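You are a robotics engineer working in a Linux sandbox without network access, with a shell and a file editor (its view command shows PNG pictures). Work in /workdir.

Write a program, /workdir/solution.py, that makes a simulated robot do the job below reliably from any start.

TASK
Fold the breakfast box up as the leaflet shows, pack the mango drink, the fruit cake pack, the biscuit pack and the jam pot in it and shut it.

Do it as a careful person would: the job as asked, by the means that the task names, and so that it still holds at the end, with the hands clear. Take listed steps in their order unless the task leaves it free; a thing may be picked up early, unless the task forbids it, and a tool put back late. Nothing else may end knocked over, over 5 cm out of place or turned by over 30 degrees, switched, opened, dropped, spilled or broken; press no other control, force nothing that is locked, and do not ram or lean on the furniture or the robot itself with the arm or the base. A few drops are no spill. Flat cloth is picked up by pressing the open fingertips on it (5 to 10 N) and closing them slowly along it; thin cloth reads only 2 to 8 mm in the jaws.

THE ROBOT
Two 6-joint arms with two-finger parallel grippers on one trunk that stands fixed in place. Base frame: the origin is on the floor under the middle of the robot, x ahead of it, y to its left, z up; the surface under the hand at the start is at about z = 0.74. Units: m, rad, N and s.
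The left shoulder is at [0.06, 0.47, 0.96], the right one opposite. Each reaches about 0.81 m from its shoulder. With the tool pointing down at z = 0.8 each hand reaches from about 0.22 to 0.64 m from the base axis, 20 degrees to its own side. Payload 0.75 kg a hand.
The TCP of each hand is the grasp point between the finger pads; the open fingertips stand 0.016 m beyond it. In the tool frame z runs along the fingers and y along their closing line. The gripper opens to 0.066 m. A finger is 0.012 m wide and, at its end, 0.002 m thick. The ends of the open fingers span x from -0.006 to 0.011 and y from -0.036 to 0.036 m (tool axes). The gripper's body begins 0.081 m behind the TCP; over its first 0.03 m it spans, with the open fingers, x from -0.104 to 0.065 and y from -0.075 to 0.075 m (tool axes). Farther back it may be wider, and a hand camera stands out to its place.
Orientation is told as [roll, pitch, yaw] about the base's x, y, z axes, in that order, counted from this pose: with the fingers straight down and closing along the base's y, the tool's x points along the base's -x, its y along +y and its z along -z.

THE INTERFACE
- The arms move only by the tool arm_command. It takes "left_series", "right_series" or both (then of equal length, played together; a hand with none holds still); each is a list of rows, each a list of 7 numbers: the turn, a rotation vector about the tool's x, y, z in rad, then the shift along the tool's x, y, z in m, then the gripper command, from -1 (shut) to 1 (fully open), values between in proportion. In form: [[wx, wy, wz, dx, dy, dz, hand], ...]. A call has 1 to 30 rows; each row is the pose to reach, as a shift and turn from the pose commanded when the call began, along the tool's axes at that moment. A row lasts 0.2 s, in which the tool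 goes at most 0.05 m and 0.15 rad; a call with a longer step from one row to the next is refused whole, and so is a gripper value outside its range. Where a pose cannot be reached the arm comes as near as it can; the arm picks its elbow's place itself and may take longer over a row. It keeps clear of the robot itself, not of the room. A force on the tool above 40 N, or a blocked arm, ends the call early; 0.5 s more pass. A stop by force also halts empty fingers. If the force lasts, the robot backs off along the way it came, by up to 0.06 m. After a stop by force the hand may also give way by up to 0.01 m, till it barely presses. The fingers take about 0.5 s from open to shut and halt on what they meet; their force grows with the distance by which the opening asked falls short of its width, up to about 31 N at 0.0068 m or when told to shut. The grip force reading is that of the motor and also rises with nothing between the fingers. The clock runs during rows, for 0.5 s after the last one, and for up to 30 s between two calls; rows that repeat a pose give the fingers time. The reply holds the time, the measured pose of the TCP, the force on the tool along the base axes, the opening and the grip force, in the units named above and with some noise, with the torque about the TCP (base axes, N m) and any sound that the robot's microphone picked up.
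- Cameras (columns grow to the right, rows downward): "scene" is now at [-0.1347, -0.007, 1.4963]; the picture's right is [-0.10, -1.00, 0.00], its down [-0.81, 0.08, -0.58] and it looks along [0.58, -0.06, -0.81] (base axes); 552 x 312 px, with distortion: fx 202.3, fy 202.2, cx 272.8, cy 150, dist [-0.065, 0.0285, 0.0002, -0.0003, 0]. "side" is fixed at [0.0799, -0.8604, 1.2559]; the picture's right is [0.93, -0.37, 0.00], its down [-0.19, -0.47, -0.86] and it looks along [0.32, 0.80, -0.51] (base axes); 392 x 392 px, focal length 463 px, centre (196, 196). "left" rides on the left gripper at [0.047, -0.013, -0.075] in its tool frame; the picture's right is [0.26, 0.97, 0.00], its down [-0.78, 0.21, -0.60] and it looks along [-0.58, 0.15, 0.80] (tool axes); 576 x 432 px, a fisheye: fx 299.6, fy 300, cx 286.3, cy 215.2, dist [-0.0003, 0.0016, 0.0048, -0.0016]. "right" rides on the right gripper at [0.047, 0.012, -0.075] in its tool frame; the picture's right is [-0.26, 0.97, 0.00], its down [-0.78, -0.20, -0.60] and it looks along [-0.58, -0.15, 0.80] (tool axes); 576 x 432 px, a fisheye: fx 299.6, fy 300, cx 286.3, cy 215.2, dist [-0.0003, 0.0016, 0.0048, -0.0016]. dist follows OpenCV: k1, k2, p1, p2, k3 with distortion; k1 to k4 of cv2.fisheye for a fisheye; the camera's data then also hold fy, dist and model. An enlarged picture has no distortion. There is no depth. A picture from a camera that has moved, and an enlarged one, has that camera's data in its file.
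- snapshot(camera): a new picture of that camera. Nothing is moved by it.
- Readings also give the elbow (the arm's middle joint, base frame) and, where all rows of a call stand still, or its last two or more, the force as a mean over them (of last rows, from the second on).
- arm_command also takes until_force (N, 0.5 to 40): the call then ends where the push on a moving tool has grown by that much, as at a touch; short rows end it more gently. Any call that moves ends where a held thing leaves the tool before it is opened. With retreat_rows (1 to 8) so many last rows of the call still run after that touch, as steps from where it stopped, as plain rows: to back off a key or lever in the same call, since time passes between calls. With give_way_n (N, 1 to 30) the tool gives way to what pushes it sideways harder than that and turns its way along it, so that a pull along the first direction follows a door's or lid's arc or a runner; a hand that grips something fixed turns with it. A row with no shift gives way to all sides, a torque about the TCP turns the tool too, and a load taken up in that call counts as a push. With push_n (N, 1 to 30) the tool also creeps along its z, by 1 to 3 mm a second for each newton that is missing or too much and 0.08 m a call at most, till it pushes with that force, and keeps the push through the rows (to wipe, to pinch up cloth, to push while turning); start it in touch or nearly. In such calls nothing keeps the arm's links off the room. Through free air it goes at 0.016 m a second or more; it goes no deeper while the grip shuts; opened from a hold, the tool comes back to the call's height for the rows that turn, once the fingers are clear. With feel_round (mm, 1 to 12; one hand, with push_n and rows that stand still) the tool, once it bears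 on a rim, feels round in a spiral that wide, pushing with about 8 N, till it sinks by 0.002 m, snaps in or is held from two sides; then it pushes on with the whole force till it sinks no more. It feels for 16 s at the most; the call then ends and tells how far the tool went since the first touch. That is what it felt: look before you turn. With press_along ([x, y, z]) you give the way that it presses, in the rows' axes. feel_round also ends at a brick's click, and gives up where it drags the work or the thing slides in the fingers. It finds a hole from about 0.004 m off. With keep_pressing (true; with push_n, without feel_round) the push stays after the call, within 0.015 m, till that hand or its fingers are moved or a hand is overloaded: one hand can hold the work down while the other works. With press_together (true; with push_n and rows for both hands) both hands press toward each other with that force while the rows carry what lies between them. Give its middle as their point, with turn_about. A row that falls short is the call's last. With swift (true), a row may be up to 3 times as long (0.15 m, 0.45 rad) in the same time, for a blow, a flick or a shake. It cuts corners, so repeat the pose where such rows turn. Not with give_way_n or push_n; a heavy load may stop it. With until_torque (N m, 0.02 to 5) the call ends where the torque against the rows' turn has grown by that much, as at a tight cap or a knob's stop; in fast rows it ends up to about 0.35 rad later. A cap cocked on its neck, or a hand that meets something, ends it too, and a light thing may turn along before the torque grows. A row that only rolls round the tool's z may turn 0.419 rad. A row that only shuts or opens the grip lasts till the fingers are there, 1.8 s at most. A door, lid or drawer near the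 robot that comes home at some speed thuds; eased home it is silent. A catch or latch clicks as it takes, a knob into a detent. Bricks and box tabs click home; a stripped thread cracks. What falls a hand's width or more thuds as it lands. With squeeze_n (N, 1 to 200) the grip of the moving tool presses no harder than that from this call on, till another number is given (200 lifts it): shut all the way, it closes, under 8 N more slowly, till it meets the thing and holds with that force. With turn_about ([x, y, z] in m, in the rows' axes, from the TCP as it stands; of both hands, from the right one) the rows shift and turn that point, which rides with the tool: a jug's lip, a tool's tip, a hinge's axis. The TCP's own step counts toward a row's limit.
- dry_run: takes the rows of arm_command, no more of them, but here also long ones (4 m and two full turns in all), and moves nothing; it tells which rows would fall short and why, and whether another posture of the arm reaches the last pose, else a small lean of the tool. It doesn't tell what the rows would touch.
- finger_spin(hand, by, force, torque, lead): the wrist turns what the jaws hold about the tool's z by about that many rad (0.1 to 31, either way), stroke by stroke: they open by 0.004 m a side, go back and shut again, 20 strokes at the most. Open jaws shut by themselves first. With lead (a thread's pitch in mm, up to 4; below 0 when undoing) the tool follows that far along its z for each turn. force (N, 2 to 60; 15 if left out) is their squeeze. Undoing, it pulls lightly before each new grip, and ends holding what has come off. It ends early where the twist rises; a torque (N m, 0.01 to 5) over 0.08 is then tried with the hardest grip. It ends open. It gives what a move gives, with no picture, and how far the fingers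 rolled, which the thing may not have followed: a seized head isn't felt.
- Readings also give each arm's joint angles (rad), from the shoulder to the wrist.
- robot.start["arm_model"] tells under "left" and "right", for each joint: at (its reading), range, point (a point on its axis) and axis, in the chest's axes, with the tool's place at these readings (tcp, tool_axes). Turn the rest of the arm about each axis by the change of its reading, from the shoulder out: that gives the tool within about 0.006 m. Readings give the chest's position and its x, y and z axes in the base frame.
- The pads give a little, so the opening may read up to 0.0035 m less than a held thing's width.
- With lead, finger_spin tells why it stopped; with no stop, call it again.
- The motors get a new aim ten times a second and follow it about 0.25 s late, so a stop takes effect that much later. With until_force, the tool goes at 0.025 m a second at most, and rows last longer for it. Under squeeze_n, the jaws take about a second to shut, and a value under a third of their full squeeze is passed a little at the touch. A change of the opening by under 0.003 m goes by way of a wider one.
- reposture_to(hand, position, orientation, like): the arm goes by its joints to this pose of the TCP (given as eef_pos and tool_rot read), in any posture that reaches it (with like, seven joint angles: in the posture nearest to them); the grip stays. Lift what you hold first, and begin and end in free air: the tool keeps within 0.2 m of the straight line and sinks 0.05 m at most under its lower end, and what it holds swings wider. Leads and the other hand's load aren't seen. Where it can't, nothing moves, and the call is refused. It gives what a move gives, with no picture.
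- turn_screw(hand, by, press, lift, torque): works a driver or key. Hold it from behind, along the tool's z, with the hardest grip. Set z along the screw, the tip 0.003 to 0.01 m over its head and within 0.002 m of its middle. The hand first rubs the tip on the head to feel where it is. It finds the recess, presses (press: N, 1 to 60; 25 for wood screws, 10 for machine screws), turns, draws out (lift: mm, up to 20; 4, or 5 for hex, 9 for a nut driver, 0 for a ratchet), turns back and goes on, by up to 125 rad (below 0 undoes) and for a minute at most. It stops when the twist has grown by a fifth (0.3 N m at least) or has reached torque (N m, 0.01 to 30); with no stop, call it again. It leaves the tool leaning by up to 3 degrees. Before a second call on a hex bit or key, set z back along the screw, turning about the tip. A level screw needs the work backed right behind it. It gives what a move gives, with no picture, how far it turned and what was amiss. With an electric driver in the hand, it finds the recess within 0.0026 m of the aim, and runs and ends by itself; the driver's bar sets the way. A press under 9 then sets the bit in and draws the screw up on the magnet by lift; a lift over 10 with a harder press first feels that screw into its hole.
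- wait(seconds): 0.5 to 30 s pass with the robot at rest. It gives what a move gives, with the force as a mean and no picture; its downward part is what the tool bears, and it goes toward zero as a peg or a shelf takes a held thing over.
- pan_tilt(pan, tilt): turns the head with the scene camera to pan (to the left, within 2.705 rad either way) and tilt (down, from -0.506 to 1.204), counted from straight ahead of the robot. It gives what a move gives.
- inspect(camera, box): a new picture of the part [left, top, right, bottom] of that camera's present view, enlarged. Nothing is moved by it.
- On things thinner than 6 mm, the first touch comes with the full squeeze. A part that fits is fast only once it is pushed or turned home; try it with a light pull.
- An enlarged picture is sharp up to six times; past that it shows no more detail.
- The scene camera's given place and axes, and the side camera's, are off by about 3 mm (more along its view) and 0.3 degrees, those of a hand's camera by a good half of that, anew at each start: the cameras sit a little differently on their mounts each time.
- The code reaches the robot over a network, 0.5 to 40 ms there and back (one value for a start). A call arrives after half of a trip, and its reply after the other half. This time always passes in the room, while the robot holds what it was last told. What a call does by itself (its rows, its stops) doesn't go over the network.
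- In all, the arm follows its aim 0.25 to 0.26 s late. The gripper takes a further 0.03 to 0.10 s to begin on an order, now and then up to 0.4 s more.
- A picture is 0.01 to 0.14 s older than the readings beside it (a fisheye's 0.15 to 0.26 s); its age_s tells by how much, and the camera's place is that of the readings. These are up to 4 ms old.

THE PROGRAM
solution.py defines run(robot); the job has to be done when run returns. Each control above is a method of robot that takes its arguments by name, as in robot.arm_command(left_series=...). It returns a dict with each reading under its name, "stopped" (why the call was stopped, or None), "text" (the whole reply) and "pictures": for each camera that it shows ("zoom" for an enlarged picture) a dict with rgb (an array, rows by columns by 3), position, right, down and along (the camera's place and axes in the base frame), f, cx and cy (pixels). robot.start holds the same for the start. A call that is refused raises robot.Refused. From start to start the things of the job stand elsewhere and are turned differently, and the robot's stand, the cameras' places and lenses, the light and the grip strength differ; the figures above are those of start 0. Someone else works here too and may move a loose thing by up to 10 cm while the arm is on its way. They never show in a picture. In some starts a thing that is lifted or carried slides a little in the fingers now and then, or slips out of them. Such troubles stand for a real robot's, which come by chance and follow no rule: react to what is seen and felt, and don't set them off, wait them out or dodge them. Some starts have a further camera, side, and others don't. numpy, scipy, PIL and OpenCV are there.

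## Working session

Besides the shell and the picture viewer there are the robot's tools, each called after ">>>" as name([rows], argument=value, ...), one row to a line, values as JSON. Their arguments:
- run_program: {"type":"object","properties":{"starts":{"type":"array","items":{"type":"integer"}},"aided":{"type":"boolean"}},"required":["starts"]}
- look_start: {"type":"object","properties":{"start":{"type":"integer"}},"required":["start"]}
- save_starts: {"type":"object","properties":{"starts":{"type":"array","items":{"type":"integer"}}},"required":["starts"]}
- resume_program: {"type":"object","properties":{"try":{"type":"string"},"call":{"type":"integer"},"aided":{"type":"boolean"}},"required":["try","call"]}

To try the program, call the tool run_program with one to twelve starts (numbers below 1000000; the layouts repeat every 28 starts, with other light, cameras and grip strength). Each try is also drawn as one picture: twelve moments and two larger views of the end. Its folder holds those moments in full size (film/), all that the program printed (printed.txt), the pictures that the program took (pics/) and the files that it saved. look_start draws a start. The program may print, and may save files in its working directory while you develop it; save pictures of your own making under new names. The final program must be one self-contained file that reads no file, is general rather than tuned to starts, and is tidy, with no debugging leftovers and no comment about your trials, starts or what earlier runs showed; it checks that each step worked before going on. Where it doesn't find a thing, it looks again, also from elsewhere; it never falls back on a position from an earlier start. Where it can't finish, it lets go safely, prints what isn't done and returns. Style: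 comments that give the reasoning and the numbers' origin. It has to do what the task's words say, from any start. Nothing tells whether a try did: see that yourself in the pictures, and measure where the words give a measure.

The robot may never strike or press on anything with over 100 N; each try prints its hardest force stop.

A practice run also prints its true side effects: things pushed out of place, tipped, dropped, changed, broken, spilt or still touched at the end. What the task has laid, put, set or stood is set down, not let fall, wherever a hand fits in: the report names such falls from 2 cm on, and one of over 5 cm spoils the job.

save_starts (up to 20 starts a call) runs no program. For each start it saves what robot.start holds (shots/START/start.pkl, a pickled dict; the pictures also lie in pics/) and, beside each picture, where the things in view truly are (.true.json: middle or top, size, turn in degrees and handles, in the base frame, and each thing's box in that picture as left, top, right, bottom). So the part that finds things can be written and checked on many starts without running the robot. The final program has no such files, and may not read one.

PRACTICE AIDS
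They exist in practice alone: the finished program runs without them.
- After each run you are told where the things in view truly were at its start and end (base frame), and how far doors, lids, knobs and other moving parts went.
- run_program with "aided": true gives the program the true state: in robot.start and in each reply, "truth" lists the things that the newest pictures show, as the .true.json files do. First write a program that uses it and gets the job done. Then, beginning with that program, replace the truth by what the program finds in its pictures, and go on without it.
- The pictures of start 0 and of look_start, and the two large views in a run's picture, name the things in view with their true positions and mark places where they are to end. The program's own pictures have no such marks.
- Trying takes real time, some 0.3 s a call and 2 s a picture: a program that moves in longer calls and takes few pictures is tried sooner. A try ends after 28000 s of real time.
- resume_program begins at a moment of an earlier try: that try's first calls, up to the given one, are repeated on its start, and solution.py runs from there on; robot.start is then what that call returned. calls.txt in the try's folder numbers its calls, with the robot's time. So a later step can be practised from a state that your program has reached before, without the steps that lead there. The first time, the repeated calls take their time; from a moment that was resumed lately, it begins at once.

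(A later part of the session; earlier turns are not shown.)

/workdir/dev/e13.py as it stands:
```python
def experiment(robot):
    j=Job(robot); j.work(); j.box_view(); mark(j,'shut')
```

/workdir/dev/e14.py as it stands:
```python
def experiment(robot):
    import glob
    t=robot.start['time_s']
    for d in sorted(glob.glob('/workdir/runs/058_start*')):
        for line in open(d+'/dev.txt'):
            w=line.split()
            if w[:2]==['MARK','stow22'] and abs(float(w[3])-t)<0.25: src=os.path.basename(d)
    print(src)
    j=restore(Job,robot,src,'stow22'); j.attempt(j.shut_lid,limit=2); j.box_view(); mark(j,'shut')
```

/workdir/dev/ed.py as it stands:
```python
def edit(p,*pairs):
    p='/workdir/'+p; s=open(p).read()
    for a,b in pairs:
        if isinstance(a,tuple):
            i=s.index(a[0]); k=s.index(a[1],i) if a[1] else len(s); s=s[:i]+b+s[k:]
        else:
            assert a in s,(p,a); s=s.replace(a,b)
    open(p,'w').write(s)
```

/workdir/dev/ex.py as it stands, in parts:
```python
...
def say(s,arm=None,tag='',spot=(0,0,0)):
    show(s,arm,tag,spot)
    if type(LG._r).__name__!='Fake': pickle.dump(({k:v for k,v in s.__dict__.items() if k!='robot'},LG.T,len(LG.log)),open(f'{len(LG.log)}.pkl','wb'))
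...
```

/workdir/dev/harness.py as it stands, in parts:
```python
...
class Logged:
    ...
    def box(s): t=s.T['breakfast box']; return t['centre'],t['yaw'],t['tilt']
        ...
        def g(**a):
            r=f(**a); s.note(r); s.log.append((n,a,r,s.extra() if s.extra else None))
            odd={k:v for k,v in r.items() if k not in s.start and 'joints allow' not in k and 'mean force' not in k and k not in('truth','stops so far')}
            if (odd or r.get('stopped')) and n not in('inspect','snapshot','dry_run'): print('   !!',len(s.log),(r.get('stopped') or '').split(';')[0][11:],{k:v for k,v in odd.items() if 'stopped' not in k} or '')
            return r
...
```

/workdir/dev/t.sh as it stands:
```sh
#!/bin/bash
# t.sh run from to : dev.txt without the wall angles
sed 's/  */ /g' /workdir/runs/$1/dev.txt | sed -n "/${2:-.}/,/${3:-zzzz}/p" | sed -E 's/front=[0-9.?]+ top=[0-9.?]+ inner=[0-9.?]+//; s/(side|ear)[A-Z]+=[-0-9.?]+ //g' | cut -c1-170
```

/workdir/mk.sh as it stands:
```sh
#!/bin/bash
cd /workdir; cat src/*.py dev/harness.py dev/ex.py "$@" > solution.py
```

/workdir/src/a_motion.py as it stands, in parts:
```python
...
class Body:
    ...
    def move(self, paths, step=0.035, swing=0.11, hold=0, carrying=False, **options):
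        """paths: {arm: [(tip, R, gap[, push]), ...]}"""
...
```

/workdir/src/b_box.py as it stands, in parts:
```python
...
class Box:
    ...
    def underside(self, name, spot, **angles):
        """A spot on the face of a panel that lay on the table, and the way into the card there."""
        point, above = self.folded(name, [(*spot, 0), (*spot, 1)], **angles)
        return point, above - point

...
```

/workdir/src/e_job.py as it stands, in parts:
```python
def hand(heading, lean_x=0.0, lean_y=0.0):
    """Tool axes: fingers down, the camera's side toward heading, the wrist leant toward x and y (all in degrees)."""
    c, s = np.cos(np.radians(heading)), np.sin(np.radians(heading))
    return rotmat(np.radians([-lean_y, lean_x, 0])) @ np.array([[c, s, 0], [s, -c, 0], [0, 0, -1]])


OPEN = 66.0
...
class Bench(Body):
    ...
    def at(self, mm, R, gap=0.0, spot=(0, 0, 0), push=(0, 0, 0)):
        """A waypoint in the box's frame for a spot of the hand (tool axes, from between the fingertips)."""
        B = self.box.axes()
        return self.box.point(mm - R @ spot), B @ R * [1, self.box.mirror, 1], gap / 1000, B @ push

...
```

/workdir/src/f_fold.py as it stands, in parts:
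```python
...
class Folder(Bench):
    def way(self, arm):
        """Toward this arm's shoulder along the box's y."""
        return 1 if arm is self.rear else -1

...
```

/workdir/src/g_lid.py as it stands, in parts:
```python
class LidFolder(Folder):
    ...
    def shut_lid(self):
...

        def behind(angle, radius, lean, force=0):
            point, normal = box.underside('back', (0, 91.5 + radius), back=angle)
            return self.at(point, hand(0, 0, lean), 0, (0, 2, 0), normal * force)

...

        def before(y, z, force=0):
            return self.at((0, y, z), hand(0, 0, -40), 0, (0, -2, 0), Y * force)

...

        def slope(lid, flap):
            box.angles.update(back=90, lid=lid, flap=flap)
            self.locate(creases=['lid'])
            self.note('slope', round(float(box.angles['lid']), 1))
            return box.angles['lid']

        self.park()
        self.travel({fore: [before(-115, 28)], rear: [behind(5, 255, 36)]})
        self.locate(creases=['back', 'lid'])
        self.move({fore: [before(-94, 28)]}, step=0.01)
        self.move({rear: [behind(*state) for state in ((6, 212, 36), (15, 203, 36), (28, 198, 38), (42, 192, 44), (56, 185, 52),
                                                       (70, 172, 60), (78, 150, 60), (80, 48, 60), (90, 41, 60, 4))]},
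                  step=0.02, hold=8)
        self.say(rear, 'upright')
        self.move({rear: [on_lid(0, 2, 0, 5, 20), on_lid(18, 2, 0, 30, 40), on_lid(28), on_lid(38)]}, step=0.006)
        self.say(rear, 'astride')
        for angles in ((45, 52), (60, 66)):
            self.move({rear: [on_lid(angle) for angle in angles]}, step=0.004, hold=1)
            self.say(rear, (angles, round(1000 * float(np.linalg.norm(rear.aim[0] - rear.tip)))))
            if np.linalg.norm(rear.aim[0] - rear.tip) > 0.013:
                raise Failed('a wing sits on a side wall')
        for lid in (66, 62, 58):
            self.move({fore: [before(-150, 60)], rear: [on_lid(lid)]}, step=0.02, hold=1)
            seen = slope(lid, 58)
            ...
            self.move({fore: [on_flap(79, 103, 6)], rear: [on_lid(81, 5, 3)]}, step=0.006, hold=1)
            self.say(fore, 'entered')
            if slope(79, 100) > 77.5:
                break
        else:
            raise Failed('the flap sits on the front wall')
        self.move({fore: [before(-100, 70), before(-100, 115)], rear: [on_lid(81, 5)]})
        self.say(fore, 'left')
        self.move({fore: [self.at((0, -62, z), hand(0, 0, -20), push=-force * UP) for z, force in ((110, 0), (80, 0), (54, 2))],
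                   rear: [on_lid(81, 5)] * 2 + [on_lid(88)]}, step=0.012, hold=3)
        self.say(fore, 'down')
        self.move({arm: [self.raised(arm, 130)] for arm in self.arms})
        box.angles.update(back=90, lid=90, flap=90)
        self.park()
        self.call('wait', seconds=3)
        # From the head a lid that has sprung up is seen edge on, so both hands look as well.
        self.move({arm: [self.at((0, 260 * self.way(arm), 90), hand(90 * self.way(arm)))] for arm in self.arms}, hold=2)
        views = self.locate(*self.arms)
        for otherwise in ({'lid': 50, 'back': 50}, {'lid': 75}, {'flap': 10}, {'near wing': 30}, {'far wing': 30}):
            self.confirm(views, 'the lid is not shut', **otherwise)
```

```bash
cd /workdir && dev/t.sh 059_start7
```

```text
058_start7
 located (218, 0.029)
upright 340 604.8 r [ 1.9 95.9 38.7] F [5. 8. 4.] 0.0  back=79.9 flap=59.2? wingR=89.9? wingL=88.3 err[ 5.6 -2.5 0.4]
astride 341 607.4 r [-1.8 85.5 62.2] F [ 7. 13. 5.] 65.3  back=90.7 lid=33.1 flap=59.2? wingR=89.9? wingL=88.3? err[ 3.2 -2.9 -0.6] tilt 7
((45, 52), 7) 342 608.5 r [-0.2 76.4 58.3] F [-1. 5. -3.] 65.6  back=90.7 lid=46.7 flap=59.2? wingR=89.9? wingL=88.3 err[ 3.6 -5.1 -0.1]
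((60, 66), 6) 343 609.9 r [-0.6 71.8 52. ] F [2. 6. 4.] 66.0  back=90.7 lid=64.1 flap=58.8 wingR=89.9? wingL=88.3? err[ 3.6 -5.1 -0.1]
 located (174, 0.014)
 slope 66.5
flap in 347 615.6 l [ 1. -73.3 92.7] F [ 4. -8. 2.] 0.0  back=90.3 lid=68.4 flap=107.1 wingR=89.9? wingL=88.7? err[5.6 1.2 0.1]
entered 348 617.8 l [ 1.7 -82.1 54. ] F [-2. -4. 1.] 0.0  back=89.5 lid=86.3 flap=93.2 wingR=89.9? wingL=88.7? err[5.6 1.2 0.1]
 located (184, 0.014)
 slope 87.0
left 350 619.4 l [ 1.4 -103.4 110.8] F [ 2. 0. -4.] 0.0  back=89.4 lid=89.2 flap=90.6 wingR=89.9? wingL=88.4 err[6.2 1.4 0.1]
down 351 622.6 l [ 4. -65.8 48.4] F [-1. 1. 5.] 0.0  back=90.5 lid=91.7 flap=88.6 wingR=89.9? wingL=88.4? err[6.2 1.4 0.1]
 located (188, 0.02)
 doubt ({'lid': 50, 'back': 50}, 0, 28292)
 doubt ({'lid': 75}, 0, 7576)
 doubt ({'flap': 10}, 0, 4926)
 doubt ({'near wing': 30}, 0, 2502)
 doubt ({'far wing': 30}, 0, 1393)
MARK shut 359 634.9  back=89.4 lid=92.8 flap=87.3 wingR=89.9? wingL=88.4? err[7.2 2.2 0.2]
```

View /workdir/runs/059_start7/film.png

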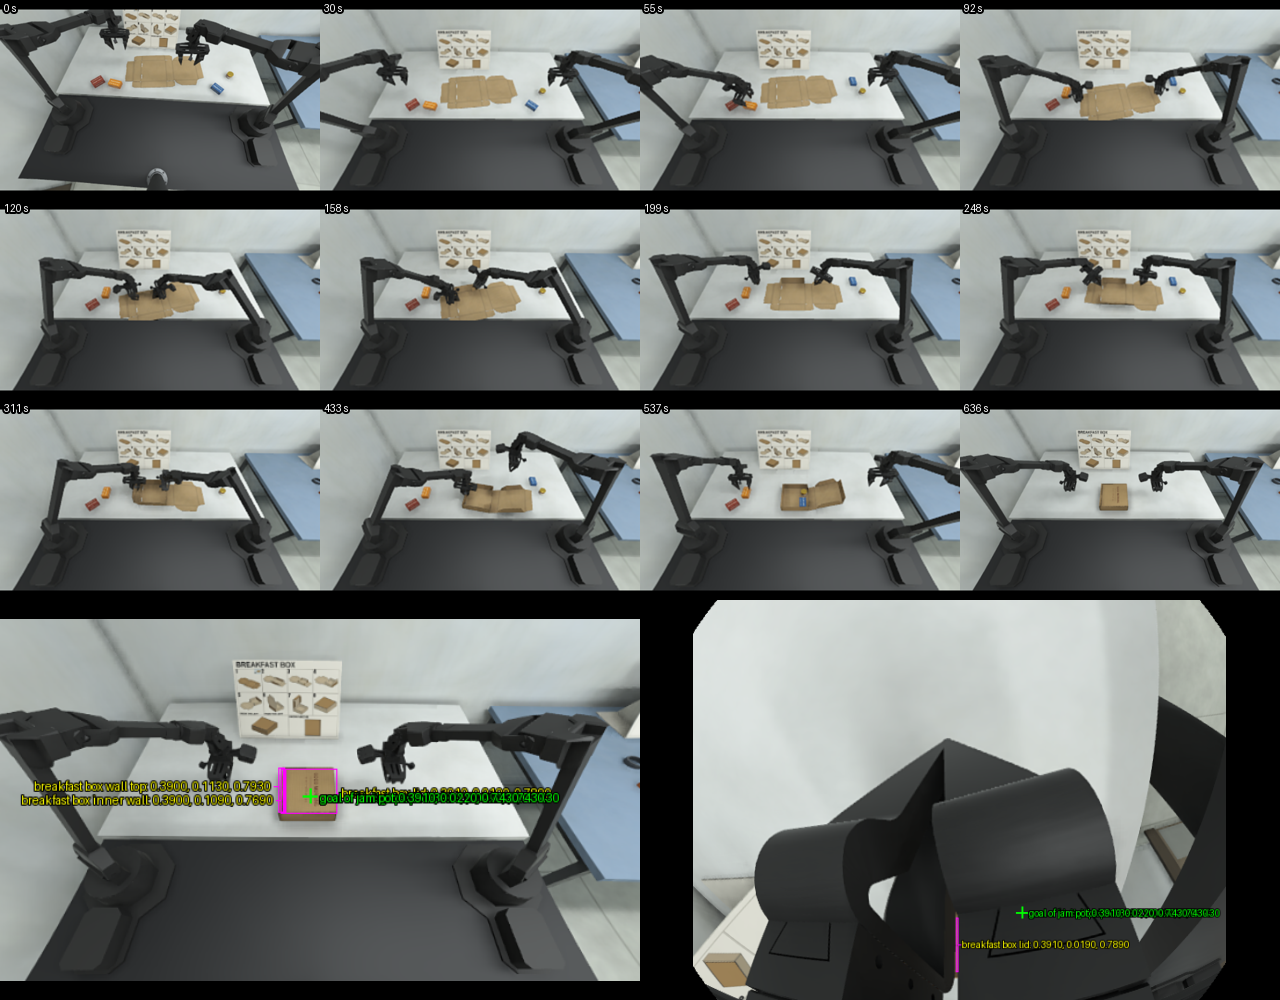

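```bash
cd /workdir && python3 - <<'E'
import sys; sys.path.insert(0,'dev')
from ed import edit
edit('src/g_lid.py',(("        def behind(angle, radius, lean, force=0):","        def before("),'''        def behind(angle, radius, lean, gap):
            point, _ = box.underside('back', (0, 91.5 + radius), back=angle)
            return self.at(point, hand(0, 0, lean), gap, (0, gap / 2 + 2, 0))

        def on_lid(angle, force=2, backing=0):
            point, normal = box.underside('lid', (0, 142.7 + 57), back=90, lid=angle)
            lean = min(60, np.degrees(np.arccos((93.5 - point[1]) / (OPEN + 2))))
            return self.at(point, hand(0, 0, lean), OPEN, (0, OPEN / 2 + 2, 0), normal * force - Y * backing)

'''),("behind(5, 255, 36)","behind(5, 255, 36, 0)"),
(("        self.move({rear: [behind(*state) for","        self.say(rear, 'astride')"),'''        sweep = ((6, 212, 36, 0), (15, 203, 36, 0), (28, 198, 38, 0), (42, 192, 44, OPEN), (56, 182, 52, OPEN),
                 (70, 160, 60, OPEN), (82, 125, 60, OPEN))
        self.move({rear: [behind(*state) for state in sweep] + [on_lid(0)]}, step=0.02)
        self.say(rear, 'upright')
        self.move({rear: [on_lid(angle) for angle in (12, 25, 38)]}, step=0.006)
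'''),
("hand(90 * self.way(arm)))]","hand(90 * self.way(arm), 0, 25 * self.way(arm)), OPEN)]"))
E
./mk.sh dev/e13.py && CL=6 python3 dev/fake.py 6 >/dev/null; grep -v click /tmp/fake_start6/dev.txt | sed -n '/MARK stow22/,$p'| cut -c1-100|head -30; ./mk.sh dev/e14.py
```

```text
MARK stow22 298 499.9  err[-10.9 102.3  11.4]
   located (999, 0.0)
upright 303 513.5 l [  0.  110.5  79.4] F [1. 1. 0.] 66.0  err[-10.9 102.3  11.4]
astride 304 515.8 l [ 0.  76.1 68.8] F [1. 1. 0.] 66.0  err[-10.9 102.3  11.4]
((45, 52), 0) 305 516.9 l [ 0.  71.2 63.2] F [1. 1. 0.] 66.0  err[-10.9 102.3  11.4]
((60, 66), 0) 306 518.2 l [ 0.  67.6 55.6] F [1. 1. 0.] 66.0  err[-10.9 102.3  11.4]
   located (999, 0.0)
   slope 66.0
flap in 310 523.5 r [  0.  -72.3  95. ] F [-0. -0.  0.] 0.0  err[-10.9 102.3  11.4]
entered 311 525.6 r [  0.  -80.3  57.4] F [-0. -0.  0.] 0.0  err[-10.9 102.3  11.4]
   located (999, 0.0)
   slope 79.0
left 313 526.9 r [  -0.  -101.5  113.7] F [-0. -0.  0.] 0.0  err[-10.9 102.3  11.4]
down 314 530.0 r [  0. -62.  54.] F [-0. -0.  0.] 0.0  err[-10.9 102.3  11.4]
   located (999, 0.0)
   doubt ({'lid': 50, 'back': 50}, 0, 0)
   doubt ({'lid': 75}, 0, 0)
   doubt ({'flap': 10}, 0, 0)
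   doubt ({'near wing': 30}, 0, 0)
   doubt ({'far wing': 30}, 0, 0)
MARK shut_lid23 321 538.3  err[-10.9 102.3  11.4]
MARK shut 322 538.3  err[-10.9 102.3  11.4]
```

>>> resume_program(try="058_start7", call=334, aided=true)

```text
start 7: the program ran to its end; ended at 632 s after 24 calls; force stops 0; side effects: none; picture: runs/060_start7/film.png
truly, at the start (base frame, m): breakfast box middle [0.462, 0.07, 0.741], turned -175.0 degrees; mango drink middle [0.319, 0.318, 0.756], turned 78.0 degrees; breakfast box inside top [0.462, 0.068, 0.743], turned -175.0 degrees; fruit cake pack middle [0.329, 0.442, 0.756], turned -48.0 degrees; biscuit pack middle [0.327, -0.371, 0.753], turned -134.0 degrees; jam pot middle [0.445, -0.479, 0.757], turned 174.0 degrees; breakfast box inner wall middle [0.446, 0.244, 0.741], turned to -0.0 degrees (shut 90.0, open 0.0); breakfast box wall top middle [0.448, 0.215, 0.741], turned to -0.0 degrees (shut 90.0, open 0.0); breakfast box front wall middle [0.451, 0.187, 0.741], turned to -0.0 degrees (shut 90.0, open 0.0); breakfast box right lid wing middle [0.373, -0.172, 0.741], turned to 0.0 degrees (shut 90.0, open 0.0); breakfast box right back ear middle [0.352, -0.058, 0.741], turned to 0.0 degrees (shut 90.0, open 0.0); breakfast box right front ear middle [0.329, 0.175, 0.741], turned to -0.0 degrees (shut 90.0, open 0.0); breakfast box left front ear middle [0.572, 0.198, 0.741], turned to -0.0 degrees (shut 90.0, open 0.0); breakfast box lid middle [0.484, -0.158, 0.741], turned to 0.0 degrees (shut 90.0, open 0.0); breakfast box back wall middle [0.473, -0.047, 0.741], turned to -0.0 degrees (shut 90.0, open 0.0); breakfast box right side middle [0.341, 0.058, 0.741], turned to 0.0 degrees (shut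 90.0, open 0.0)
truly, at the end (base frame, m): breakfast box middle [0.389, 0.019, 0.741], turned -180.0 degrees; mango drink middle [0.427, 0.043, 0.759], turned 90.0 degrees; fruit cake pack middle [0.349, 0.042, 0.759], turned -89.0 degrees; biscuit pack middle [0.346, -0.032, 0.756], turned 0.0 degrees; jam pot middle [0.43, -0.041, 0.76], turned 46.0 degrees; breakfast box wall top middle [0.388, 0.108, 0.793], turned to 80.3 degrees (shut 90.0, open 0.0); breakfast box back wall middle [0.389, -0.073, 0.767], turned to 87.7 degrees (shut 90.0, open 0.0); breakfast box front wall middle [0.388, 0.111, 0.767], turned to 89.6 degrees (shut 90.0, open 0.0); breakfast box inner wall middle [0.388, 0.104, 0.769], turned to 99.2 degrees (shut 90.0, open 0.0); breakfast box lid flap middle [0.388, 0.1, 0.765], turned to 84.8 degrees (shut 90.0, open 0.0); breakfast box right front ear middle [0.321, 0.108, 0.767], turned to 89.6 degrees (shut 90.0, open 0.0); breakfast box right back ear middle [0.321, -0.069, 0.767], turned to 89.7 degrees (shut 90.0, open 0.0); breakfast box left back ear middle [0.456, -0.069, 0.767], turned to 89.5 degrees (shut 90.0, open 0.0); breakfast box lid middle [0.389, 0.012, 0.789], turned to 94.5 degrees (shut 90.0, open 0.0); breakfast box right lid wing middle [0.296, 0.015, 0.769], turned to 89.7 degrees (shut 90.0, open 0.0); breakfast box left lid wing middle [0.481, 0.015, 0.769], turned to 88.3 degrees (shut 90.0, open 0.0)
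truly, parts that move: breakfast box inner wall turns from 90 (shut) to 0 (open) degrees: -0 at the start, -0 to 99.3 on the way, 99.2 at the end; breakfast box wall top turns from 90 (shut) to 0 (open) degrees: -0 at the start, -0 to 80.3 on the way, 80.3 at the end; breakfast box front wall turns from 90 (shut) to 0 (open) degrees: -0 at the start, -0 to 89.6 on the way, 89.6 at the end; breakfast box right lid wing turns from 90 (shut) to 0 (open) degrees: 0 at the start, 0 to 89.9 on the way, 89.7 at the end; breakfast box right back ear turns from 90 (shut) to 0 (open) degrees: 0 at the start, 0 to 90.5 on the way, 89.7 at the end; breakfast box right front ear turns from 90 (shut) to 0 (open) degrees: -0 at the start, -0 to 89.9 on the way, 89.6 at the end; breakfast box left front ear turns from 90 (shut) to 0 (open) degrees: -0 at the start, -0 to -0 on the way, -0 at the end; breakfast box lid turns from 90 (shut) to 0 (open) degrees: 0 at the start, -1.4 to 94.5 on the way, 94.5 at the end
```

```bash
cd /workdir && dev/t.sh 060_start7; ls runs/060_start7/pics | tail
```

```text
058_start7
 located (219, 0.029)
upright 339 601.3 r [ 1.9 112.3 77.4] F [5. 5. 4.] 66.0  back=84.2 lid=5.7 flap=59.5? wingR=89.9 wingL=88.3 err[ 5.6 -2.1 0.4]
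astride 340 603.7 r [ 1.3 77.8 67.4] F [5. 6. 5.] 66.0  back=90.5 lid=32.8 flap=59.5? wingR=89.9 wingL=88.3 err[ 5.6 -2.1 0.4]
((45, 52), 6) 341 604.8 r [ 1.4 75.1 59.1] F [ 2. 4. -2.] 66.0  back=90.5 lid=49.6 flap=59.5? wingR=89.9 wingL=88.6 err[ 5.6 -2.1 0.4]
((60, 66), 4) 342 606.2 r [ 0.9 70.7 53.1] F [5. 6. 4.] 66.0  back=90.5 lid=65.5 flap=58.9 wingR=89.9? wingL=88.8 err[ 5.6 -2.1 0.4]
 located (177, 0.014)
 slope 67.8
flap in 346 611.9 l [ 1.1 -74.2 88.3] F [ 5. -9. 2.] 0.0  back=90.3 lid=69.3 flap=103.7 wingR=89.9? wingL=88.8 err[5.8 2.5 0.2]
entered 347 613.9 l [ 1.9 -79.4 56.7] F [-1. -2. 2.] 0.0  back=87.3 lid=88.7 flap=90.0 wingR=89.9? wingL=88.4 err[5.8 2.5 0.2]
 located (156, 0.008)
 slope 87.3
left 349 615.5 l [ 2. -102.5 110.3] F [ 1. -0. -5.] 0.0  back=87.3 lid=90.0 flap=89.2 wingR=89.9? wingL=88.4 err[ 6.1 0.9 -0.1]
down 350 618.7 l [ 4.2 -64.3 49.5] F [ 1. -2. 7.] 0.0  back=88.3 lid=93.4 flap=86.0 wingR=89.9? wingL=88.3 err[ 6.1 0.9 -0.1]
 located (473, 0.02)
 doubt ({'lid': 50, 'back': 50}, 4, 58436)
 doubt ({'lid': 75}, 0, 7617)
 doubt ({'flap': 10}, 0, 4971)
 doubt ({'near wing': 30}, 0, 1915)
 doubt ({'far wing': 30}, 0, 1138)
MARK shut 358 631.1  back=87.7 lid=94.5 flap=84.8 wingR=89.7 wingL=88.3 err[5.2 3.2 0.1]
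395_zoom.json
395_zoom.png
403_zoom.json
403_zoom.png
404_left.json
404_left.png
405_right.json
405_right.png
406_zoom.json
406_zoom.png
```

```bash
cd /workdir && python3 -c "
import cv2,numpy as np
ims=[cv2.imread('runs/060_start7/pics/'+n) for n in ('403_zoom.png','404_left.png','405_right.png')]
cv2.imwrite('pics/g.png',np.hstack([cv2.resize(i,(int(i.shape[1]*330/i.shape[0]),330)) for i in ims]))"; cat dev/mkfinal.py
```

```text
"""builds the self-contained solution.py: src/*.py without the development lines"""
import glob,re
text=''.join(open(f).read() for f in sorted(glob.glob('/workdir/src/*.py')))
text=''.join(l for l in text.splitlines(True) if not re.match(r'\s*self\.(say|note|mark|peek)\(',l))
compile(text,'solution.py','exec')
open('/workdir/solution.py','w').write(text); print(text.count('\n'),'lines')
```

View /workdir/pics/g.png

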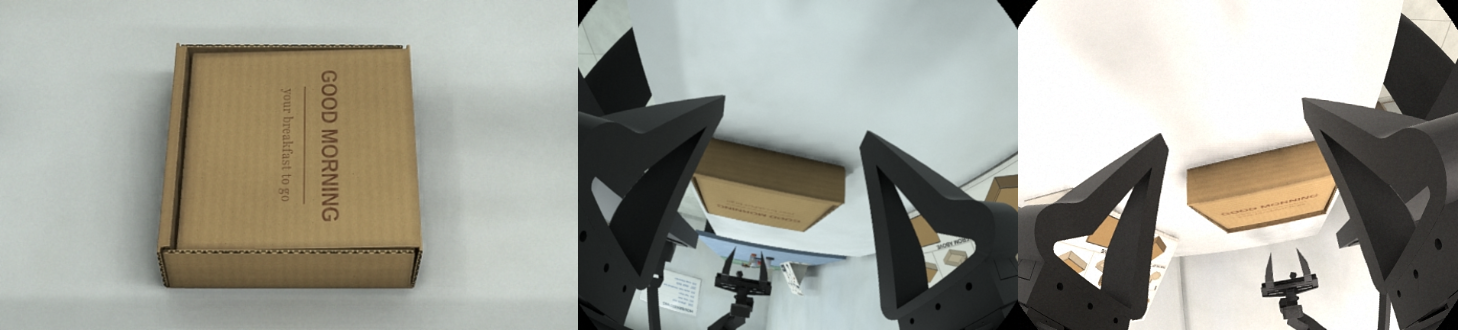

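```bash
cd /workdir && sed -i 's/((110, 0), (80, 0), (54, 2))/((110, 0), (80, 0), (56, 2))/' src/g_lid.py && ./mk.sh dev/e13.py && cp -r src keep/src_061 && echo ok
```

```text
ok
```

>>> run_program(starts=[54,36,28,30,31,32,33,34,37,38,39,40], aided=true)

```text
start 54: the program ran to its end; ended at 407 s after 252 calls; force stops 0; side effects: hk box is still touched; hk box inner is still touched; picture: runs/061_start54/film.png
truly, at the start (base frame, m): breakfast box middle [0.428, 0.111, 0.741], turned 169.0 degrees; mango drink middle [0.435, 0.564, 0.756], turned -81.0 degrees; breakfast box inside top [0.427, 0.109, 0.743], turned 169.0 degrees; fruit cake pack middle [0.319, 0.39, 0.756], turned -58.0 degrees; biscuit pack middle [0.525, -0.276, 0.753], turned 40.0 degrees; jam pot middle [0.345, -0.336, 0.757], turned 142.0 degrees; breakfast box right lid wing middle [0.274, -0.096, 0.741], turned to 0.0 degrees (shut 90.0, open 0.0); breakfast box inner wall middle [0.461, 0.283, 0.741], turned to -0.0 degrees (shut 90.0, open 0.0); breakfast box wall top middle [0.455, 0.255, 0.741], turned to -0.0 degrees (shut 90.0, open 0.0); breakfast box right back ear middle [0.286, 0.02, 0.741], turned to 0.0 degrees (shut 90.0, open 0.0); breakfast box lid middle [0.384, -0.114, 0.741], turned to 0.0 degrees (shut 90.0, open 0.0); breakfast box front wall middle [0.45, 0.226, 0.741], turned to -0.0 degrees (shut 90.0, open 0.0); breakfast box right front ear middle [0.33, 0.25, 0.741], turned to -0.0 degrees (shut 90.0, open 0.0); breakfast box back wall middle [0.406, -0.004, 0.741], turned to -0.0 degrees (shut 90.0, open 0.0); breakfast box lid flap middle [0.364, -0.22, 0.741], turned to 0.0 degrees (shut 90.0, open 0.0); breakfast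 box left front ear middle [0.57, 0.203, 0.741], turned to -0.0 degrees (shut 90.0, open 0.0)
truly, at the end (base frame, m): breakfast box middle [0.357, 0.355, 0.901], turned -179.0 degrees; mango drink middle [0.435, 0.564, 0.756], turned -81.0 degrees; breakfast box inside top [0.357, 0.353, 0.901], turned -179.0 degrees; fruit cake pack middle [0.319, 0.39, 0.756], turned -58.0 degrees; biscuit pack middle [0.524, -0.429, 0.753], turned 1.0 degrees; jam pot middle [0.401, -0.427, 0.757], turned 104.0 degrees; breakfast box front wall middle [0.356, 0.43, 0.958], turned to 90.4 degrees (shut 90.0, open 0.0); breakfast box inner wall middle [0.356, 0.418, 0.96], turned to 129.4 degrees (shut 90.0, open 0.0); breakfast box wall top middle [0.357, 0.418, 0.983], turned to 34.1 degrees (shut 90.0, open 0.0); breakfast box right front ear middle [0.289, 0.426, 0.957], turned to 89.8 degrees (shut 90.0, open 0.0); breakfast box left front ear middle [0.424, 0.429, 0.956], turned to 89.8 degrees (shut 90.0, open 0.0); breakfast box right side middle [0.26, 0.344, 0.925], turned to 89.3 degrees (shut 90.0, open 0.0); breakfast box left side middle [0.454, 0.347, 0.924], turned to 89.3 degrees (shut 90.0, open 0.0); breakfast box right back ear middle [0.29, 0.262, 0.893], turned to 89.2 degrees (shut 90.0, open 0.0); breakfast box left back ear middle [0.427, 0.263, 0.892], turned to 86.7 degrees (shut 90.0, open 0.0); breakfast box back wall middle [0.358, 0.246, 0.857], turned to -3.0 degrees (shut 90.0, open 0.0)
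truly, parts that move: breakfast box right lid wing turns from 90 (shut) to 0 (open) degrees: 0 at the start, 0 to 0.1 on the way, 0.1 at the end; breakfast box inner wall turns from 90 (shut) to 0 (open) degrees: -0 at the start, -0 to 129.9 on the way, 129.4 at the end; breakfast box wall top turns from 90 (shut) to 0 (open) degrees: -0 at the start, -0.9 to 91.9 on the way, 34.1 at the end; breakfast box right back ear turns from 90 (shut) to 0 (open) degrees: 0 at the start, -1.2 to 158.4 on the way, 89.2 at the end; breakfast box lid turns from 90 (shut) to 0 (open) degrees: 0 at the start, -0.9 to 0 on the way, -0.9 at the end; breakfast box front wall turns from 90 (shut) to 0 (open) degrees: -0 at the start, -0 to 90.5 on the way, 90.4 at the end; breakfast box right front ear turns from 90 (shut) to 0 (open) degrees: -0 at the start, -1.2 to 154.6 on the way, 89.8 at the end; breakfast box back wall turns from 90 (shut) to 0 (open) degrees: -0 at the start, -3 to 0.3 on the way, -3 at the end

start 36: the program ran to its end; ended at 412 s after 255 calls; force stops 0; side effects: none; picture: runs/061_start36/film.png
truly, at the start (base frame, m): breakfast box middle [0.403, 0.111, 0.741], turned 169.0 degrees; mango drink middle [0.311, 0.506, 0.756], turned 35.0 degrees; breakfast box inside top [0.403, 0.109, 0.743], turned 169.0 degrees; fruit cake pack middle [0.515, 0.508, 0.756], turned 132.0 degrees; biscuit pack middle [0.317, -0.327, 0.753], turned 112.0 degrees; jam pot middle [0.508, -0.282, 0.757], turned -107.0 degrees; breakfast box lid middle [0.361, -0.114, 0.741], turned to 0.0 degrees (shut 90.0, open 0.0); breakfast box back wall middle [0.382, -0.004, 0.741], turned to -0.0 degrees (shut 90.0, open 0.0); breakfast box right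 front ear middle [0.305, 0.249, 0.741], turned to -0.0 degrees (shut 90.0, open 0.0); breakfast box right lid wing middle [0.25, -0.097, 0.741], turned to 0.0 degrees (shut 90.0, open 0.0); breakfast box inner wall middle [0.436, 0.283, 0.741], turned to -0.0 degrees (shut 90.0, open 0.0); breakfast box wall top middle [0.431, 0.255, 0.741], turned to -0.0 degrees (shut 90.0, open 0.0); breakfast box right back ear middle [0.262, 0.019, 0.741], turned to 0.0 degrees (shut 90.0, open 0.0); breakfast box front wall middle [0.425, 0.226, 0.741], turned to -0.0 degrees (shut 90.0, open 0.0); breakfast box left lid wing middle [0.47, -0.138, 0.741], turned to 0.0 degrees (shut 90.0, open 0.0); breakfast box lid flap middle [0.341, -0.22, 0.741], turned to 0.0 degrees (shut 90.0, open 0.0)
truly, at the end (base frame, m): breakfast box middle [0.446, 0.018, 0.742], turned 176.0 degrees; mango drink middle [0.311, 0.506, 0.756], turned 35.0 degrees; breakfast box inside top [0.446, 0.016, 0.743], turned 176.0 degrees; fruit cake pack middle [0.515, 0.508, 0.756], turned 132.0 degrees; biscuit pack middle [0.389, -0.438, 0.753], turned 180.0 degrees; jam pot middle [0.514, -0.442, 0.757], turned 154.0 degrees; breakfast box lid flap middle [0.422, -0.318, 0.742], turned to 0.0 degrees (shut 90.0, open 0.0); breakfast box right lid wing middle [0.318, -0.206, 0.742], turned to 0.2 degrees (shut 90.0, open 0.0); breakfast box lid middle [0.43, -0.211, 0.741], turned to 0.1 degrees (shut 90.0, open 0.0); breakfast box left lid wing middle [0.541, -0.222, 0.742], turned to 0.4 degrees (shut 90.0, open 0.0); breakfast box right front ear middle [0.385, 0.111, 0.768], turned to 89.6 degrees (shut 90.0, open 0.0); breakfast box wall top middle [0.453, 0.106, 0.793], turned to 74.7 degrees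 (shut 90.0, open 0.0); breakfast box front wall middle [0.453, 0.109, 0.767], turned to 89.7 degrees (shut 90.0, open 0.0); breakfast box inner wall middle [0.452, 0.102, 0.769], turned to 104.3 degrees (shut 90.0, open 0.0); breakfast box left front ear middle [0.52, 0.101, 0.768], turned to 89.6 degrees (shut 90.0, open 0.0); breakfast box back wall middle [0.438, -0.099, 0.742], turned to -0.1 degrees (shut 90.0, open 0.0)
truly, parts that move: breakfast box lid turns from 90 (shut) to 0 (open) degrees: 0 at the start, -0.3 to 0.9 on the way, 0.1 at the end; breakfast box back wall turns from 90 (shut) to 0 (open) degrees: -0 at the start, -0.1 to 3.1 on the way, -0.1 at the end; breakfast box right front ear turns from 90 (shut) to 0 (open) degrees: -0 at the start, -0.5 to 154.5 on the way, 89.6 at the end; breakfast box right lid wing turns from 90 (shut) to 0 (open) degrees: 0 at the start, 0 to 0.3 on the way, 0.2 at the end; breakfast box inner wall turns from 90 (shut) to 0 (open) degrees: -0 at the start, -0 to 112.7 on the way, 104.3 at the end; breakfast box wall top turns from 90 (shut) to 0 (open) degrees: -0 at the start, -0.2 to 79 on the way, 74.7 at the end; breakfast box right back ear turns from 90 (shut) to 0 (open) degrees: 0 at the start, -0.5 to 159 on the way, 90 at the end; breakfast box front wall turns from 90 (shut) to 0 (open) degrees: -0 at the start, -0 to 90.4 on the way, 89.7 at the end

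start 28: the program ran to its end; ended at 644 s after 371 calls; force stops 0; side effects: none; picture: runs/061_start28/film.png
truly, at the start (base frame, m): breakfast box middle [0.427, 0.033, 0.741], turned 153.0 degrees; mango drink middle [0.417, 0.458, 0.756], turned -59.0 degrees; breakfast box inside top [0.426, 0.031, 0.743], turned 153.0 degrees; fruit cake pack middle [0.487, 0.315, 0.756], turned 129.0 degrees; biscuit pack middle [0.303, -0.462, 0.753], turned 128.0 degrees; jam pot middle [0.486, -0.341, 0.757], turned 38.0 degrees; breakfast box back wall middle [0.374, -0.072, 0.741], turned to -0.0 degrees (shut 90.0, open 0.0); breakfast box lid middle [0.324, -0.172, 0.741], turned to 0.0 degrees (shut 90.0, open 0.0); breakfast box right lid wing middle [0.223, -0.125, 0.741], turned to 0.0 degrees (shut 90.0, open 0.0); breakfast box right back ear middle [0.266, -0.017, 0.741], turned to 0.0 degrees (shut 90.0, open 0.0); breakfast box left lid wing middle [0.423, -0.225, 0.741], turned to 0.0 degrees (shut 90.0, open 0.0); breakfast box left back ear middle [0.484, -0.126, 0.741], turned to 0.0 degrees (shut 90.0, open 0.0); breakfast box lid flap middle [0.276, -0.268, 0.741], turned to 0.0 degrees (shut 90.0, open 0.0); breakfast box right side middle [0.318, 0.087, 0.741], turned to 0.0 degrees (shut 90.0, open 0.0); breakfast box right front ear middle [0.371, 0.192, 0.741], turned to -0.0 degrees (shut 90.0, open 0.0); breakfast box left side middle [0.536, -0.022, 0.741], turned to 0.0 degrees (shut 90.0, open 0.0)
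truly, at the end (base frame, m): breakfast box middle [0.397, 0.027, 0.741], turned -180.0 degrees; mango drink middle [0.437, 0.052, 0.759], turned 90.0 degrees; breakfast box inside top [0.397, 0.026, 0.743], turned -180.0 degrees; fruit cake pack middle [0.357, 0.051, 0.759], turned 90.0 degrees; biscuit pack middle [0.362, -0.022, 0.756], turned -180.0 degrees; jam pot middle [0.436, -0.028, 0.76], turned 53.0 degrees; breakfast box wall top middle [0.396, 0.116, 0.793], turned to 79.1 degrees (shut 90.0, open 0.0); breakfast box back wall middle [0.397, -0.064, 0.767], turned to 90.0 degrees (shut 90.0, open 0.0); breakfast box front wall middle [0.396, 0.119, 0.767], turned to 89.6 degrees (shut 90.0, open 0.0); breakfast box inner wall middle [0.396, 0.112, 0.769], turned to 99.9 degrees (shut 90.0, open 0.0); breakfast box right back ear middle [0.329, -0.061, 0.767], turned to 89.6 degrees (shut 90.0, open 0.0); breakfast box lid flap middle [0.396, 0.109, 0.765], turned to 88.3 degrees (shut 90.0, open 0.0); breakfast box left back ear middle [0.465, -0.06, 0.767], turned to 91.6 degrees (shut 90.0, open 0.0); breakfast box right front ear middle [0.329, 0.115, 0.767], turned to 89.6 degrees (shut 90.0, open 0.0); breakfast box left front ear middle [0.463, 0.116, 0.767], turned to 89.6 degrees (shut 90.0, open 0.0); breakfast box lid middle [0.397, 0.022, 0.79], turned to 91.9 degrees (shut 90.0, open 0.0)
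truly, parts that move: breakfast box back wall turns from 90 (shut) to 0 (open) degrees: -0 at the start, -2.2 to 90.5 on the way, 90 at the end; breakfast box lid turns from 90 (shut) to 0 (open) degrees: 0 at the start, -2.9 to 91.9 on the way, 91.9 at the end; breakfast box right lid wing turns from 90 (shut) to 0 (open) degrees: 0 at the start, 0 to 153.4 on the way, 89.8 at the end; breakfast box right back ear turns from 90 (shut) to 0 (open) degrees: 0 at the start, -0.4 to 160.4 on the way, 89.6 at the end; breakfast box left lid wing turns from 90 (shut) to 0 (open) degrees: 0 at the start, -0.5 to 148.6 on the way, 88.2 at the end; breakfast box left back ear turns from 90 (shut) to 0 (open) degrees: 0 at the start, -0.4 to 158.7 on the way, 91.6 at the end; breakfast box lid flap turns from 90 (shut) to 0 (open) degrees: 0 at the start, -33.3 to 108.5 on the way, 88.3 at the end; breakfast box right side turns from 90 (shut) to 0 (open) degrees: 0 at the start, 0 to 134.3 on the way, 88.6 at the end

start 30: the program ran to its end; ended at 673 s after 383 calls; force stops 0; side effects: none; picture: runs/061_start30/film.png
truly, at the start (base frame, m): breakfast box middle [0.413, 0.019, 0.741], turned -1.0 degrees; mango drink middle [0.386, 0.488, 0.756], turned 24.0 degrees; breakfast box inside top [0.413, 0.021, 0.743], turned -1.0 degrees; fruit cake pack middle [0.501, 0.425, 0.756], turned 179.0 degrees; biscuit pack middle [0.343, -0.496, 0.753], turned -93.0 degrees; jam pot middle [0.547, -0.24, 0.757], turned 94.0 degrees; breakfast box back wall middle [0.415, 0.137, 0.741], turned to -0.0 degrees (shut 90.0, open 0.0); breakfast box lid middle [0.417, 0.249, 0.741], turned to 0.0 degrees (shut 90.0, open 0.0); breakfast box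 left back ear middle [0.293, 0.138, 0.741], turned to 0.0 degrees (shut 90.0, open 0.0); breakfast box left lid wing middle [0.305, 0.254, 0.741], turned to 0.0 degrees (shut 90.0, open 0.0); breakfast box right lid wing middle [0.529, 0.25, 0.741], turned to 0.0 degrees (shut 90.0, open 0.0); breakfast box right back ear middle [0.537, 0.134, 0.741], turned to 0.0 degrees (shut 90.0, open 0.0); breakfast box left side middle [0.291, 0.021, 0.741], turned to -0.0 degrees (shut 90.0, open 0.0); breakfast box lid flap middle [0.418, 0.356, 0.741], turned to 0.0 degrees (shut 90.0, open 0.0); breakfast box left front ear middle [0.289, -0.096, 0.741], turned to -0.0 degrees (shut 90.0, open 0.0); breakfast box wall top middle [0.411, -0.127, 0.741], turned to -0.0 degrees (shut 90.0, open 0.0)
truly, at the end (base frame, m): breakfast box middle [0.387, -0.03, 0.741], turned 1.0 degrees; mango drink middle [0.426, 0.007, 0.759], turned 92.0 degrees; breakfast box inside top [0.387, -0.029, 0.743], turned 1.0 degrees; fruit cake pack middle [0.348, 0.0, 0.759], turned 91.0 degrees; biscuit pack middle [0.348, -0.071, 0.756], turned -179.0 degrees; jam pot middle [0.424, -0.082, 0.76], turned -28.0 degrees; breakfast box wall top middle [0.389, -0.119, 0.793], turned to 79.3 degrees (shut 90.0, open 0.0); breakfast box front wall middle [0.389, -0.122, 0.767], turned to 89.6 degrees (shut 90.0, open 0.0); breakfast box back wall middle [0.385, 0.062, 0.767], turned to 87.6 degrees (shut 90.0, open 0.0); breakfast box inner wall middle [0.389, -0.115, 0.769], turned to 99.7 degrees (shut 90.0, open 0.0); breakfast box lid flap middle [0.389, -0.11, 0.767], turned to 85.8 degrees (shut 90.0, open 0.0); breakfast box right front ear middle [0.456, -0.117, 0.766], turned to 89.6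 degrees (shut 90.0, open 0.0); breakfast box left front ear middle [0.322, -0.12, 0.767], turned to 89.6 degrees (shut 90.0, open 0.0); breakfast box left back ear middle [0.317, 0.057, 0.767], turned to 89.8 degrees (shut 90.0, open 0.0); breakfast box right back ear middle [0.453, 0.06, 0.766], turned to 89.5 degrees (shut 90.0, open 0.0); breakfast box lid middle [0.387, -0.023, 0.79], turned to 94.0 degrees (shut 90.0, open 0.0)
truly, parts that move: breakfast box back wall turns from 90 (shut) to 0 (open) degrees: -0 at the start, -2.3 to 90.5 on the way, 87.6 at the end; breakfast box lid turns from 90 (shut) to 0 (open) degrees: 0 at the start, -2.8 to 94 on the way, 94 at the end; breakfast box left back ear turns from 90 (shut) to 0 (open) degrees: 0 at the start, 0 to 154.6 on the way, 89.8 at the end; breakfast box left lid wing turns from 90 (shut) to 0 (open) degrees: 0 at the start, 0 to 152.5 on the way, 89.2 at the end; breakfast box right lid wing turns from 90 (shut) to 0 (open) degrees: 0 at the start, -0.3 to 152.1 on the way, 89 at the end; breakfast box right back ear turns from 90 (shut) to 0 (open) degrees: 0 at the start, -1.2 to 153.3 on the way, 89.5 at the end; breakfast box left side turns from 90 (shut) to 0 (open) degrees: -0 at the start, -0 to 131.5 on the way, 88.7 at the end; breakfast box lid flap turns from 90 (shut) to 0 (open) degrees: 0 at the start, -27.5 to 108.1 on the way, 85.8 at the end

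start 31: the program ran to its end; ended at 651 s after 380 calls; force stops 0; side effects: none; picture: runs/061_start31/film.png
truly, at the start (base frame, m): breakfast box middle [0.427, -0.035, 0.741], turned 146.0 degrees; mango drink middle [0.316, 0.313, 0.756], turned 167.0 degrees; breakfast box inside top [0.426, -0.037, 0.743], turned 146.0 degrees; fruit cake pack middle [0.431, 0.338, 0.756], turned -141.0 degrees; biscuit pack middle [0.243, -0.44, 0.753], turned -114.0 degrees; jam pot middle [0.476, -0.41, 0.757], turned 16.0 degrees; breakfast box right side middle [0.326, 0.033, 0.741], turned to 0.0 degrees (shut 90.0, open 0.0); breakfast box right front ear middle [0.391, 0.13, 0.741], turned to -0.0 degrees (shut 90.0, open 0.0); breakfast box back wall middle [0.362, -0.133, 0.741], turned to -0.0 degrees (shut 90.0, open 0.0); breakfast box lid middle [0.299, -0.226, 0.741], turned to 0.0 degrees (shut 90.0, open 0.0); breakfast box right back ear middle [0.261, -0.064, 0.741], turned to 0.0 degrees (shut 90.0, open 0.0); breakfast box front wall middle [0.492, 0.062, 0.741], turned to -0.0 degrees (shut 90.0, open 0.0); breakfast box right lid wing middle [0.204, -0.166, 0.741], turned to 0.0 degrees (shut 90.0, open 0.0); breakfast box wall top middle [0.509, 0.086, 0.741], turned to -0.0 degrees (shut 90.0, open 0.0); breakfast box inner wall middle [0.524, 0.109, 0.741], turned to -0.0 degrees (shut 90.0, open 0.0); breakfast box left back ear middle [0.463, -0.2, 0.741], turned to 0.0 degrees (shut 90.0, open 0.0)
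truly, at the end (base frame, m): breakfast box middle [0.38, 0.015, 0.741], turned -177.0 degrees; mango drink middle [0.419, 0.041, 0.759], turned -87.0 degrees; breakfast box inside top [0.38, 0.014, 0.743], turned -177.0 degrees; fruit cake pack middle [0.34, 0.041, 0.759], turned -87.0 degrees; biscuit pack middle [0.347, -0.035, 0.756], turned 2.0 degrees; jam pot middle [0.422, -0.044, 0.76], turned -164.0 degrees; breakfast box wall top middle [0.376, 0.104, 0.793], turned to 79.9 degrees (shut 90.0, open 0.0); breakfast box front wall middle [0.376, 0.107, 0.767], turned to 89.5 degrees (shut 90.0, open 0.0); breakfast box back wall middle [0.385, -0.077, 0.767], turned to 87.6 degrees (shut 90.0, open 0.0); breakfast box inner wall middle [0.376, 0.1, 0.769], turned to 99.2 degrees (shut 90.0, open 0.0); breakfast box lid flap middle [0.376, 0.095, 0.767], turned to 86.0 degrees (shut 90.0, open 0.0); breakfast box left front ear middle [0.443, 0.107, 0.767], turned to 89.6 degrees (shut 90.0, open 0.0); breakfast box right front ear middle [0.309, 0.1, 0.767], turned to 89.6 degrees (shut 90.0, open 0.0); breakfast box right back ear middle [0.317, -0.076, 0.767], turned to 89.8 degrees (shut 90.0, open 0.0); breakfast box left back ear middle [0.453, -0.07, 0.767], turned to 89.8 degrees (shut 90.0, open 0.0); breakfast box lid middle [0.381, 0.008, 0.79], turned to 93.8 degrees (shut 90.0, open 0.0)
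truly, parts that move: breakfast box right side turns from 90 (shut) to 0 (open) degrees: 0 at the start, 0 to 134.2 on the way, 88.7 at the end; breakfast box right front ear turns from 90 (shut) to 0 (open) degrees: -0 at the start, -0.2 to 149.2 on the way, 89.6 at the end; breakfast box back wall turns from 90 (shut) to 0 (open) degrees: -0 at the start, -2.2 to 90.5 on the way, 87.6 at the end; breakfast box lid turns from 90 (shut) to 0 (open) degrees: 0 at the start, -2.7 to 93.8 on the way, 93.8 at the end; breakfast box right back ear turns from 90 (shut) to 0 (open) degrees: 0 at the start, -0.3 to 153.7 on the way, 89.8 at the end; breakfast box front wall turns from 90 (shut) to 0 (open) degrees: -0 at the start, -0 to 90.5 on the way, 89.5 at the end; breakfast box right lid wing turns from 90 (shut) to 0 (open) degrees: 0 at the start, -0.1 to 151.5 on the way, 88.7 at the end; breakfast box wall top turns from 90 (shut) to 0 (open) degrees: -0 at the start, -0.2 to 96 on the way, 79.9 at the end

start 32: the program ran to its end; ended at 594 s after 342 calls; force stops 0; side effects: none; picture: runs/061_start32/film.png
truly, at the start (base frame, m): breakfast box middle [0.383, 0.002, 0.741], turned -178.0 degrees; mango drink middle [0.31, 0.485, 0.756], turned 27.0 degrees; breakfast box inside top [0.383, 0.0, 0.743], turned -178.0 degrees; fruit cake pack middle [0.453, 0.283, 0.756], turned 178.0 degrees; biscuit pack middle [0.321, -0.413, 0.753], turned 177.0 degrees; jam pot middle [0.415, -0.443, 0.757], turned 177.0 degrees; breakfast box wall top middle [0.378, 0.148, 0.741], turned to -0.0 degrees (shut 90.0, open 0.0); breakfast box front wall middle [0.379, 0.119, 0.741], turned to -0.0 degrees (shut 90.0, open 0.0); breakfast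 box inner wall middle [0.377, 0.176, 0.741], turned to -0.0 degrees (shut 90.0, open 0.0); breakfast box right front ear middle [0.257, 0.115, 0.741], turned to -0.0 degrees (shut 90.0, open 0.0); breakfast box lid middle [0.391, -0.227, 0.741], turned to 0.0 degrees (shut 90.0, open 0.0); breakfast box right lid wing middle [0.279, -0.234, 0.741], turned to 0.0 degrees (shut 90.0, open 0.0); breakfast box back wall middle [0.387, -0.115, 0.741], turned to -0.0 degrees (shut 90.0, open 0.0); breakfast box lid flap middle [0.395, -0.335, 0.741], turned to 0.0 degrees (shut 90.0, open 0.0); breakfast box right side middle [0.261, -0.002, 0.741], turned to 0.0 degrees (shut 90.0, open 0.0); breakfast box right back ear middle [0.265, -0.119, 0.741], turned to 0.0 degrees (shut 90.0, open 0.0)
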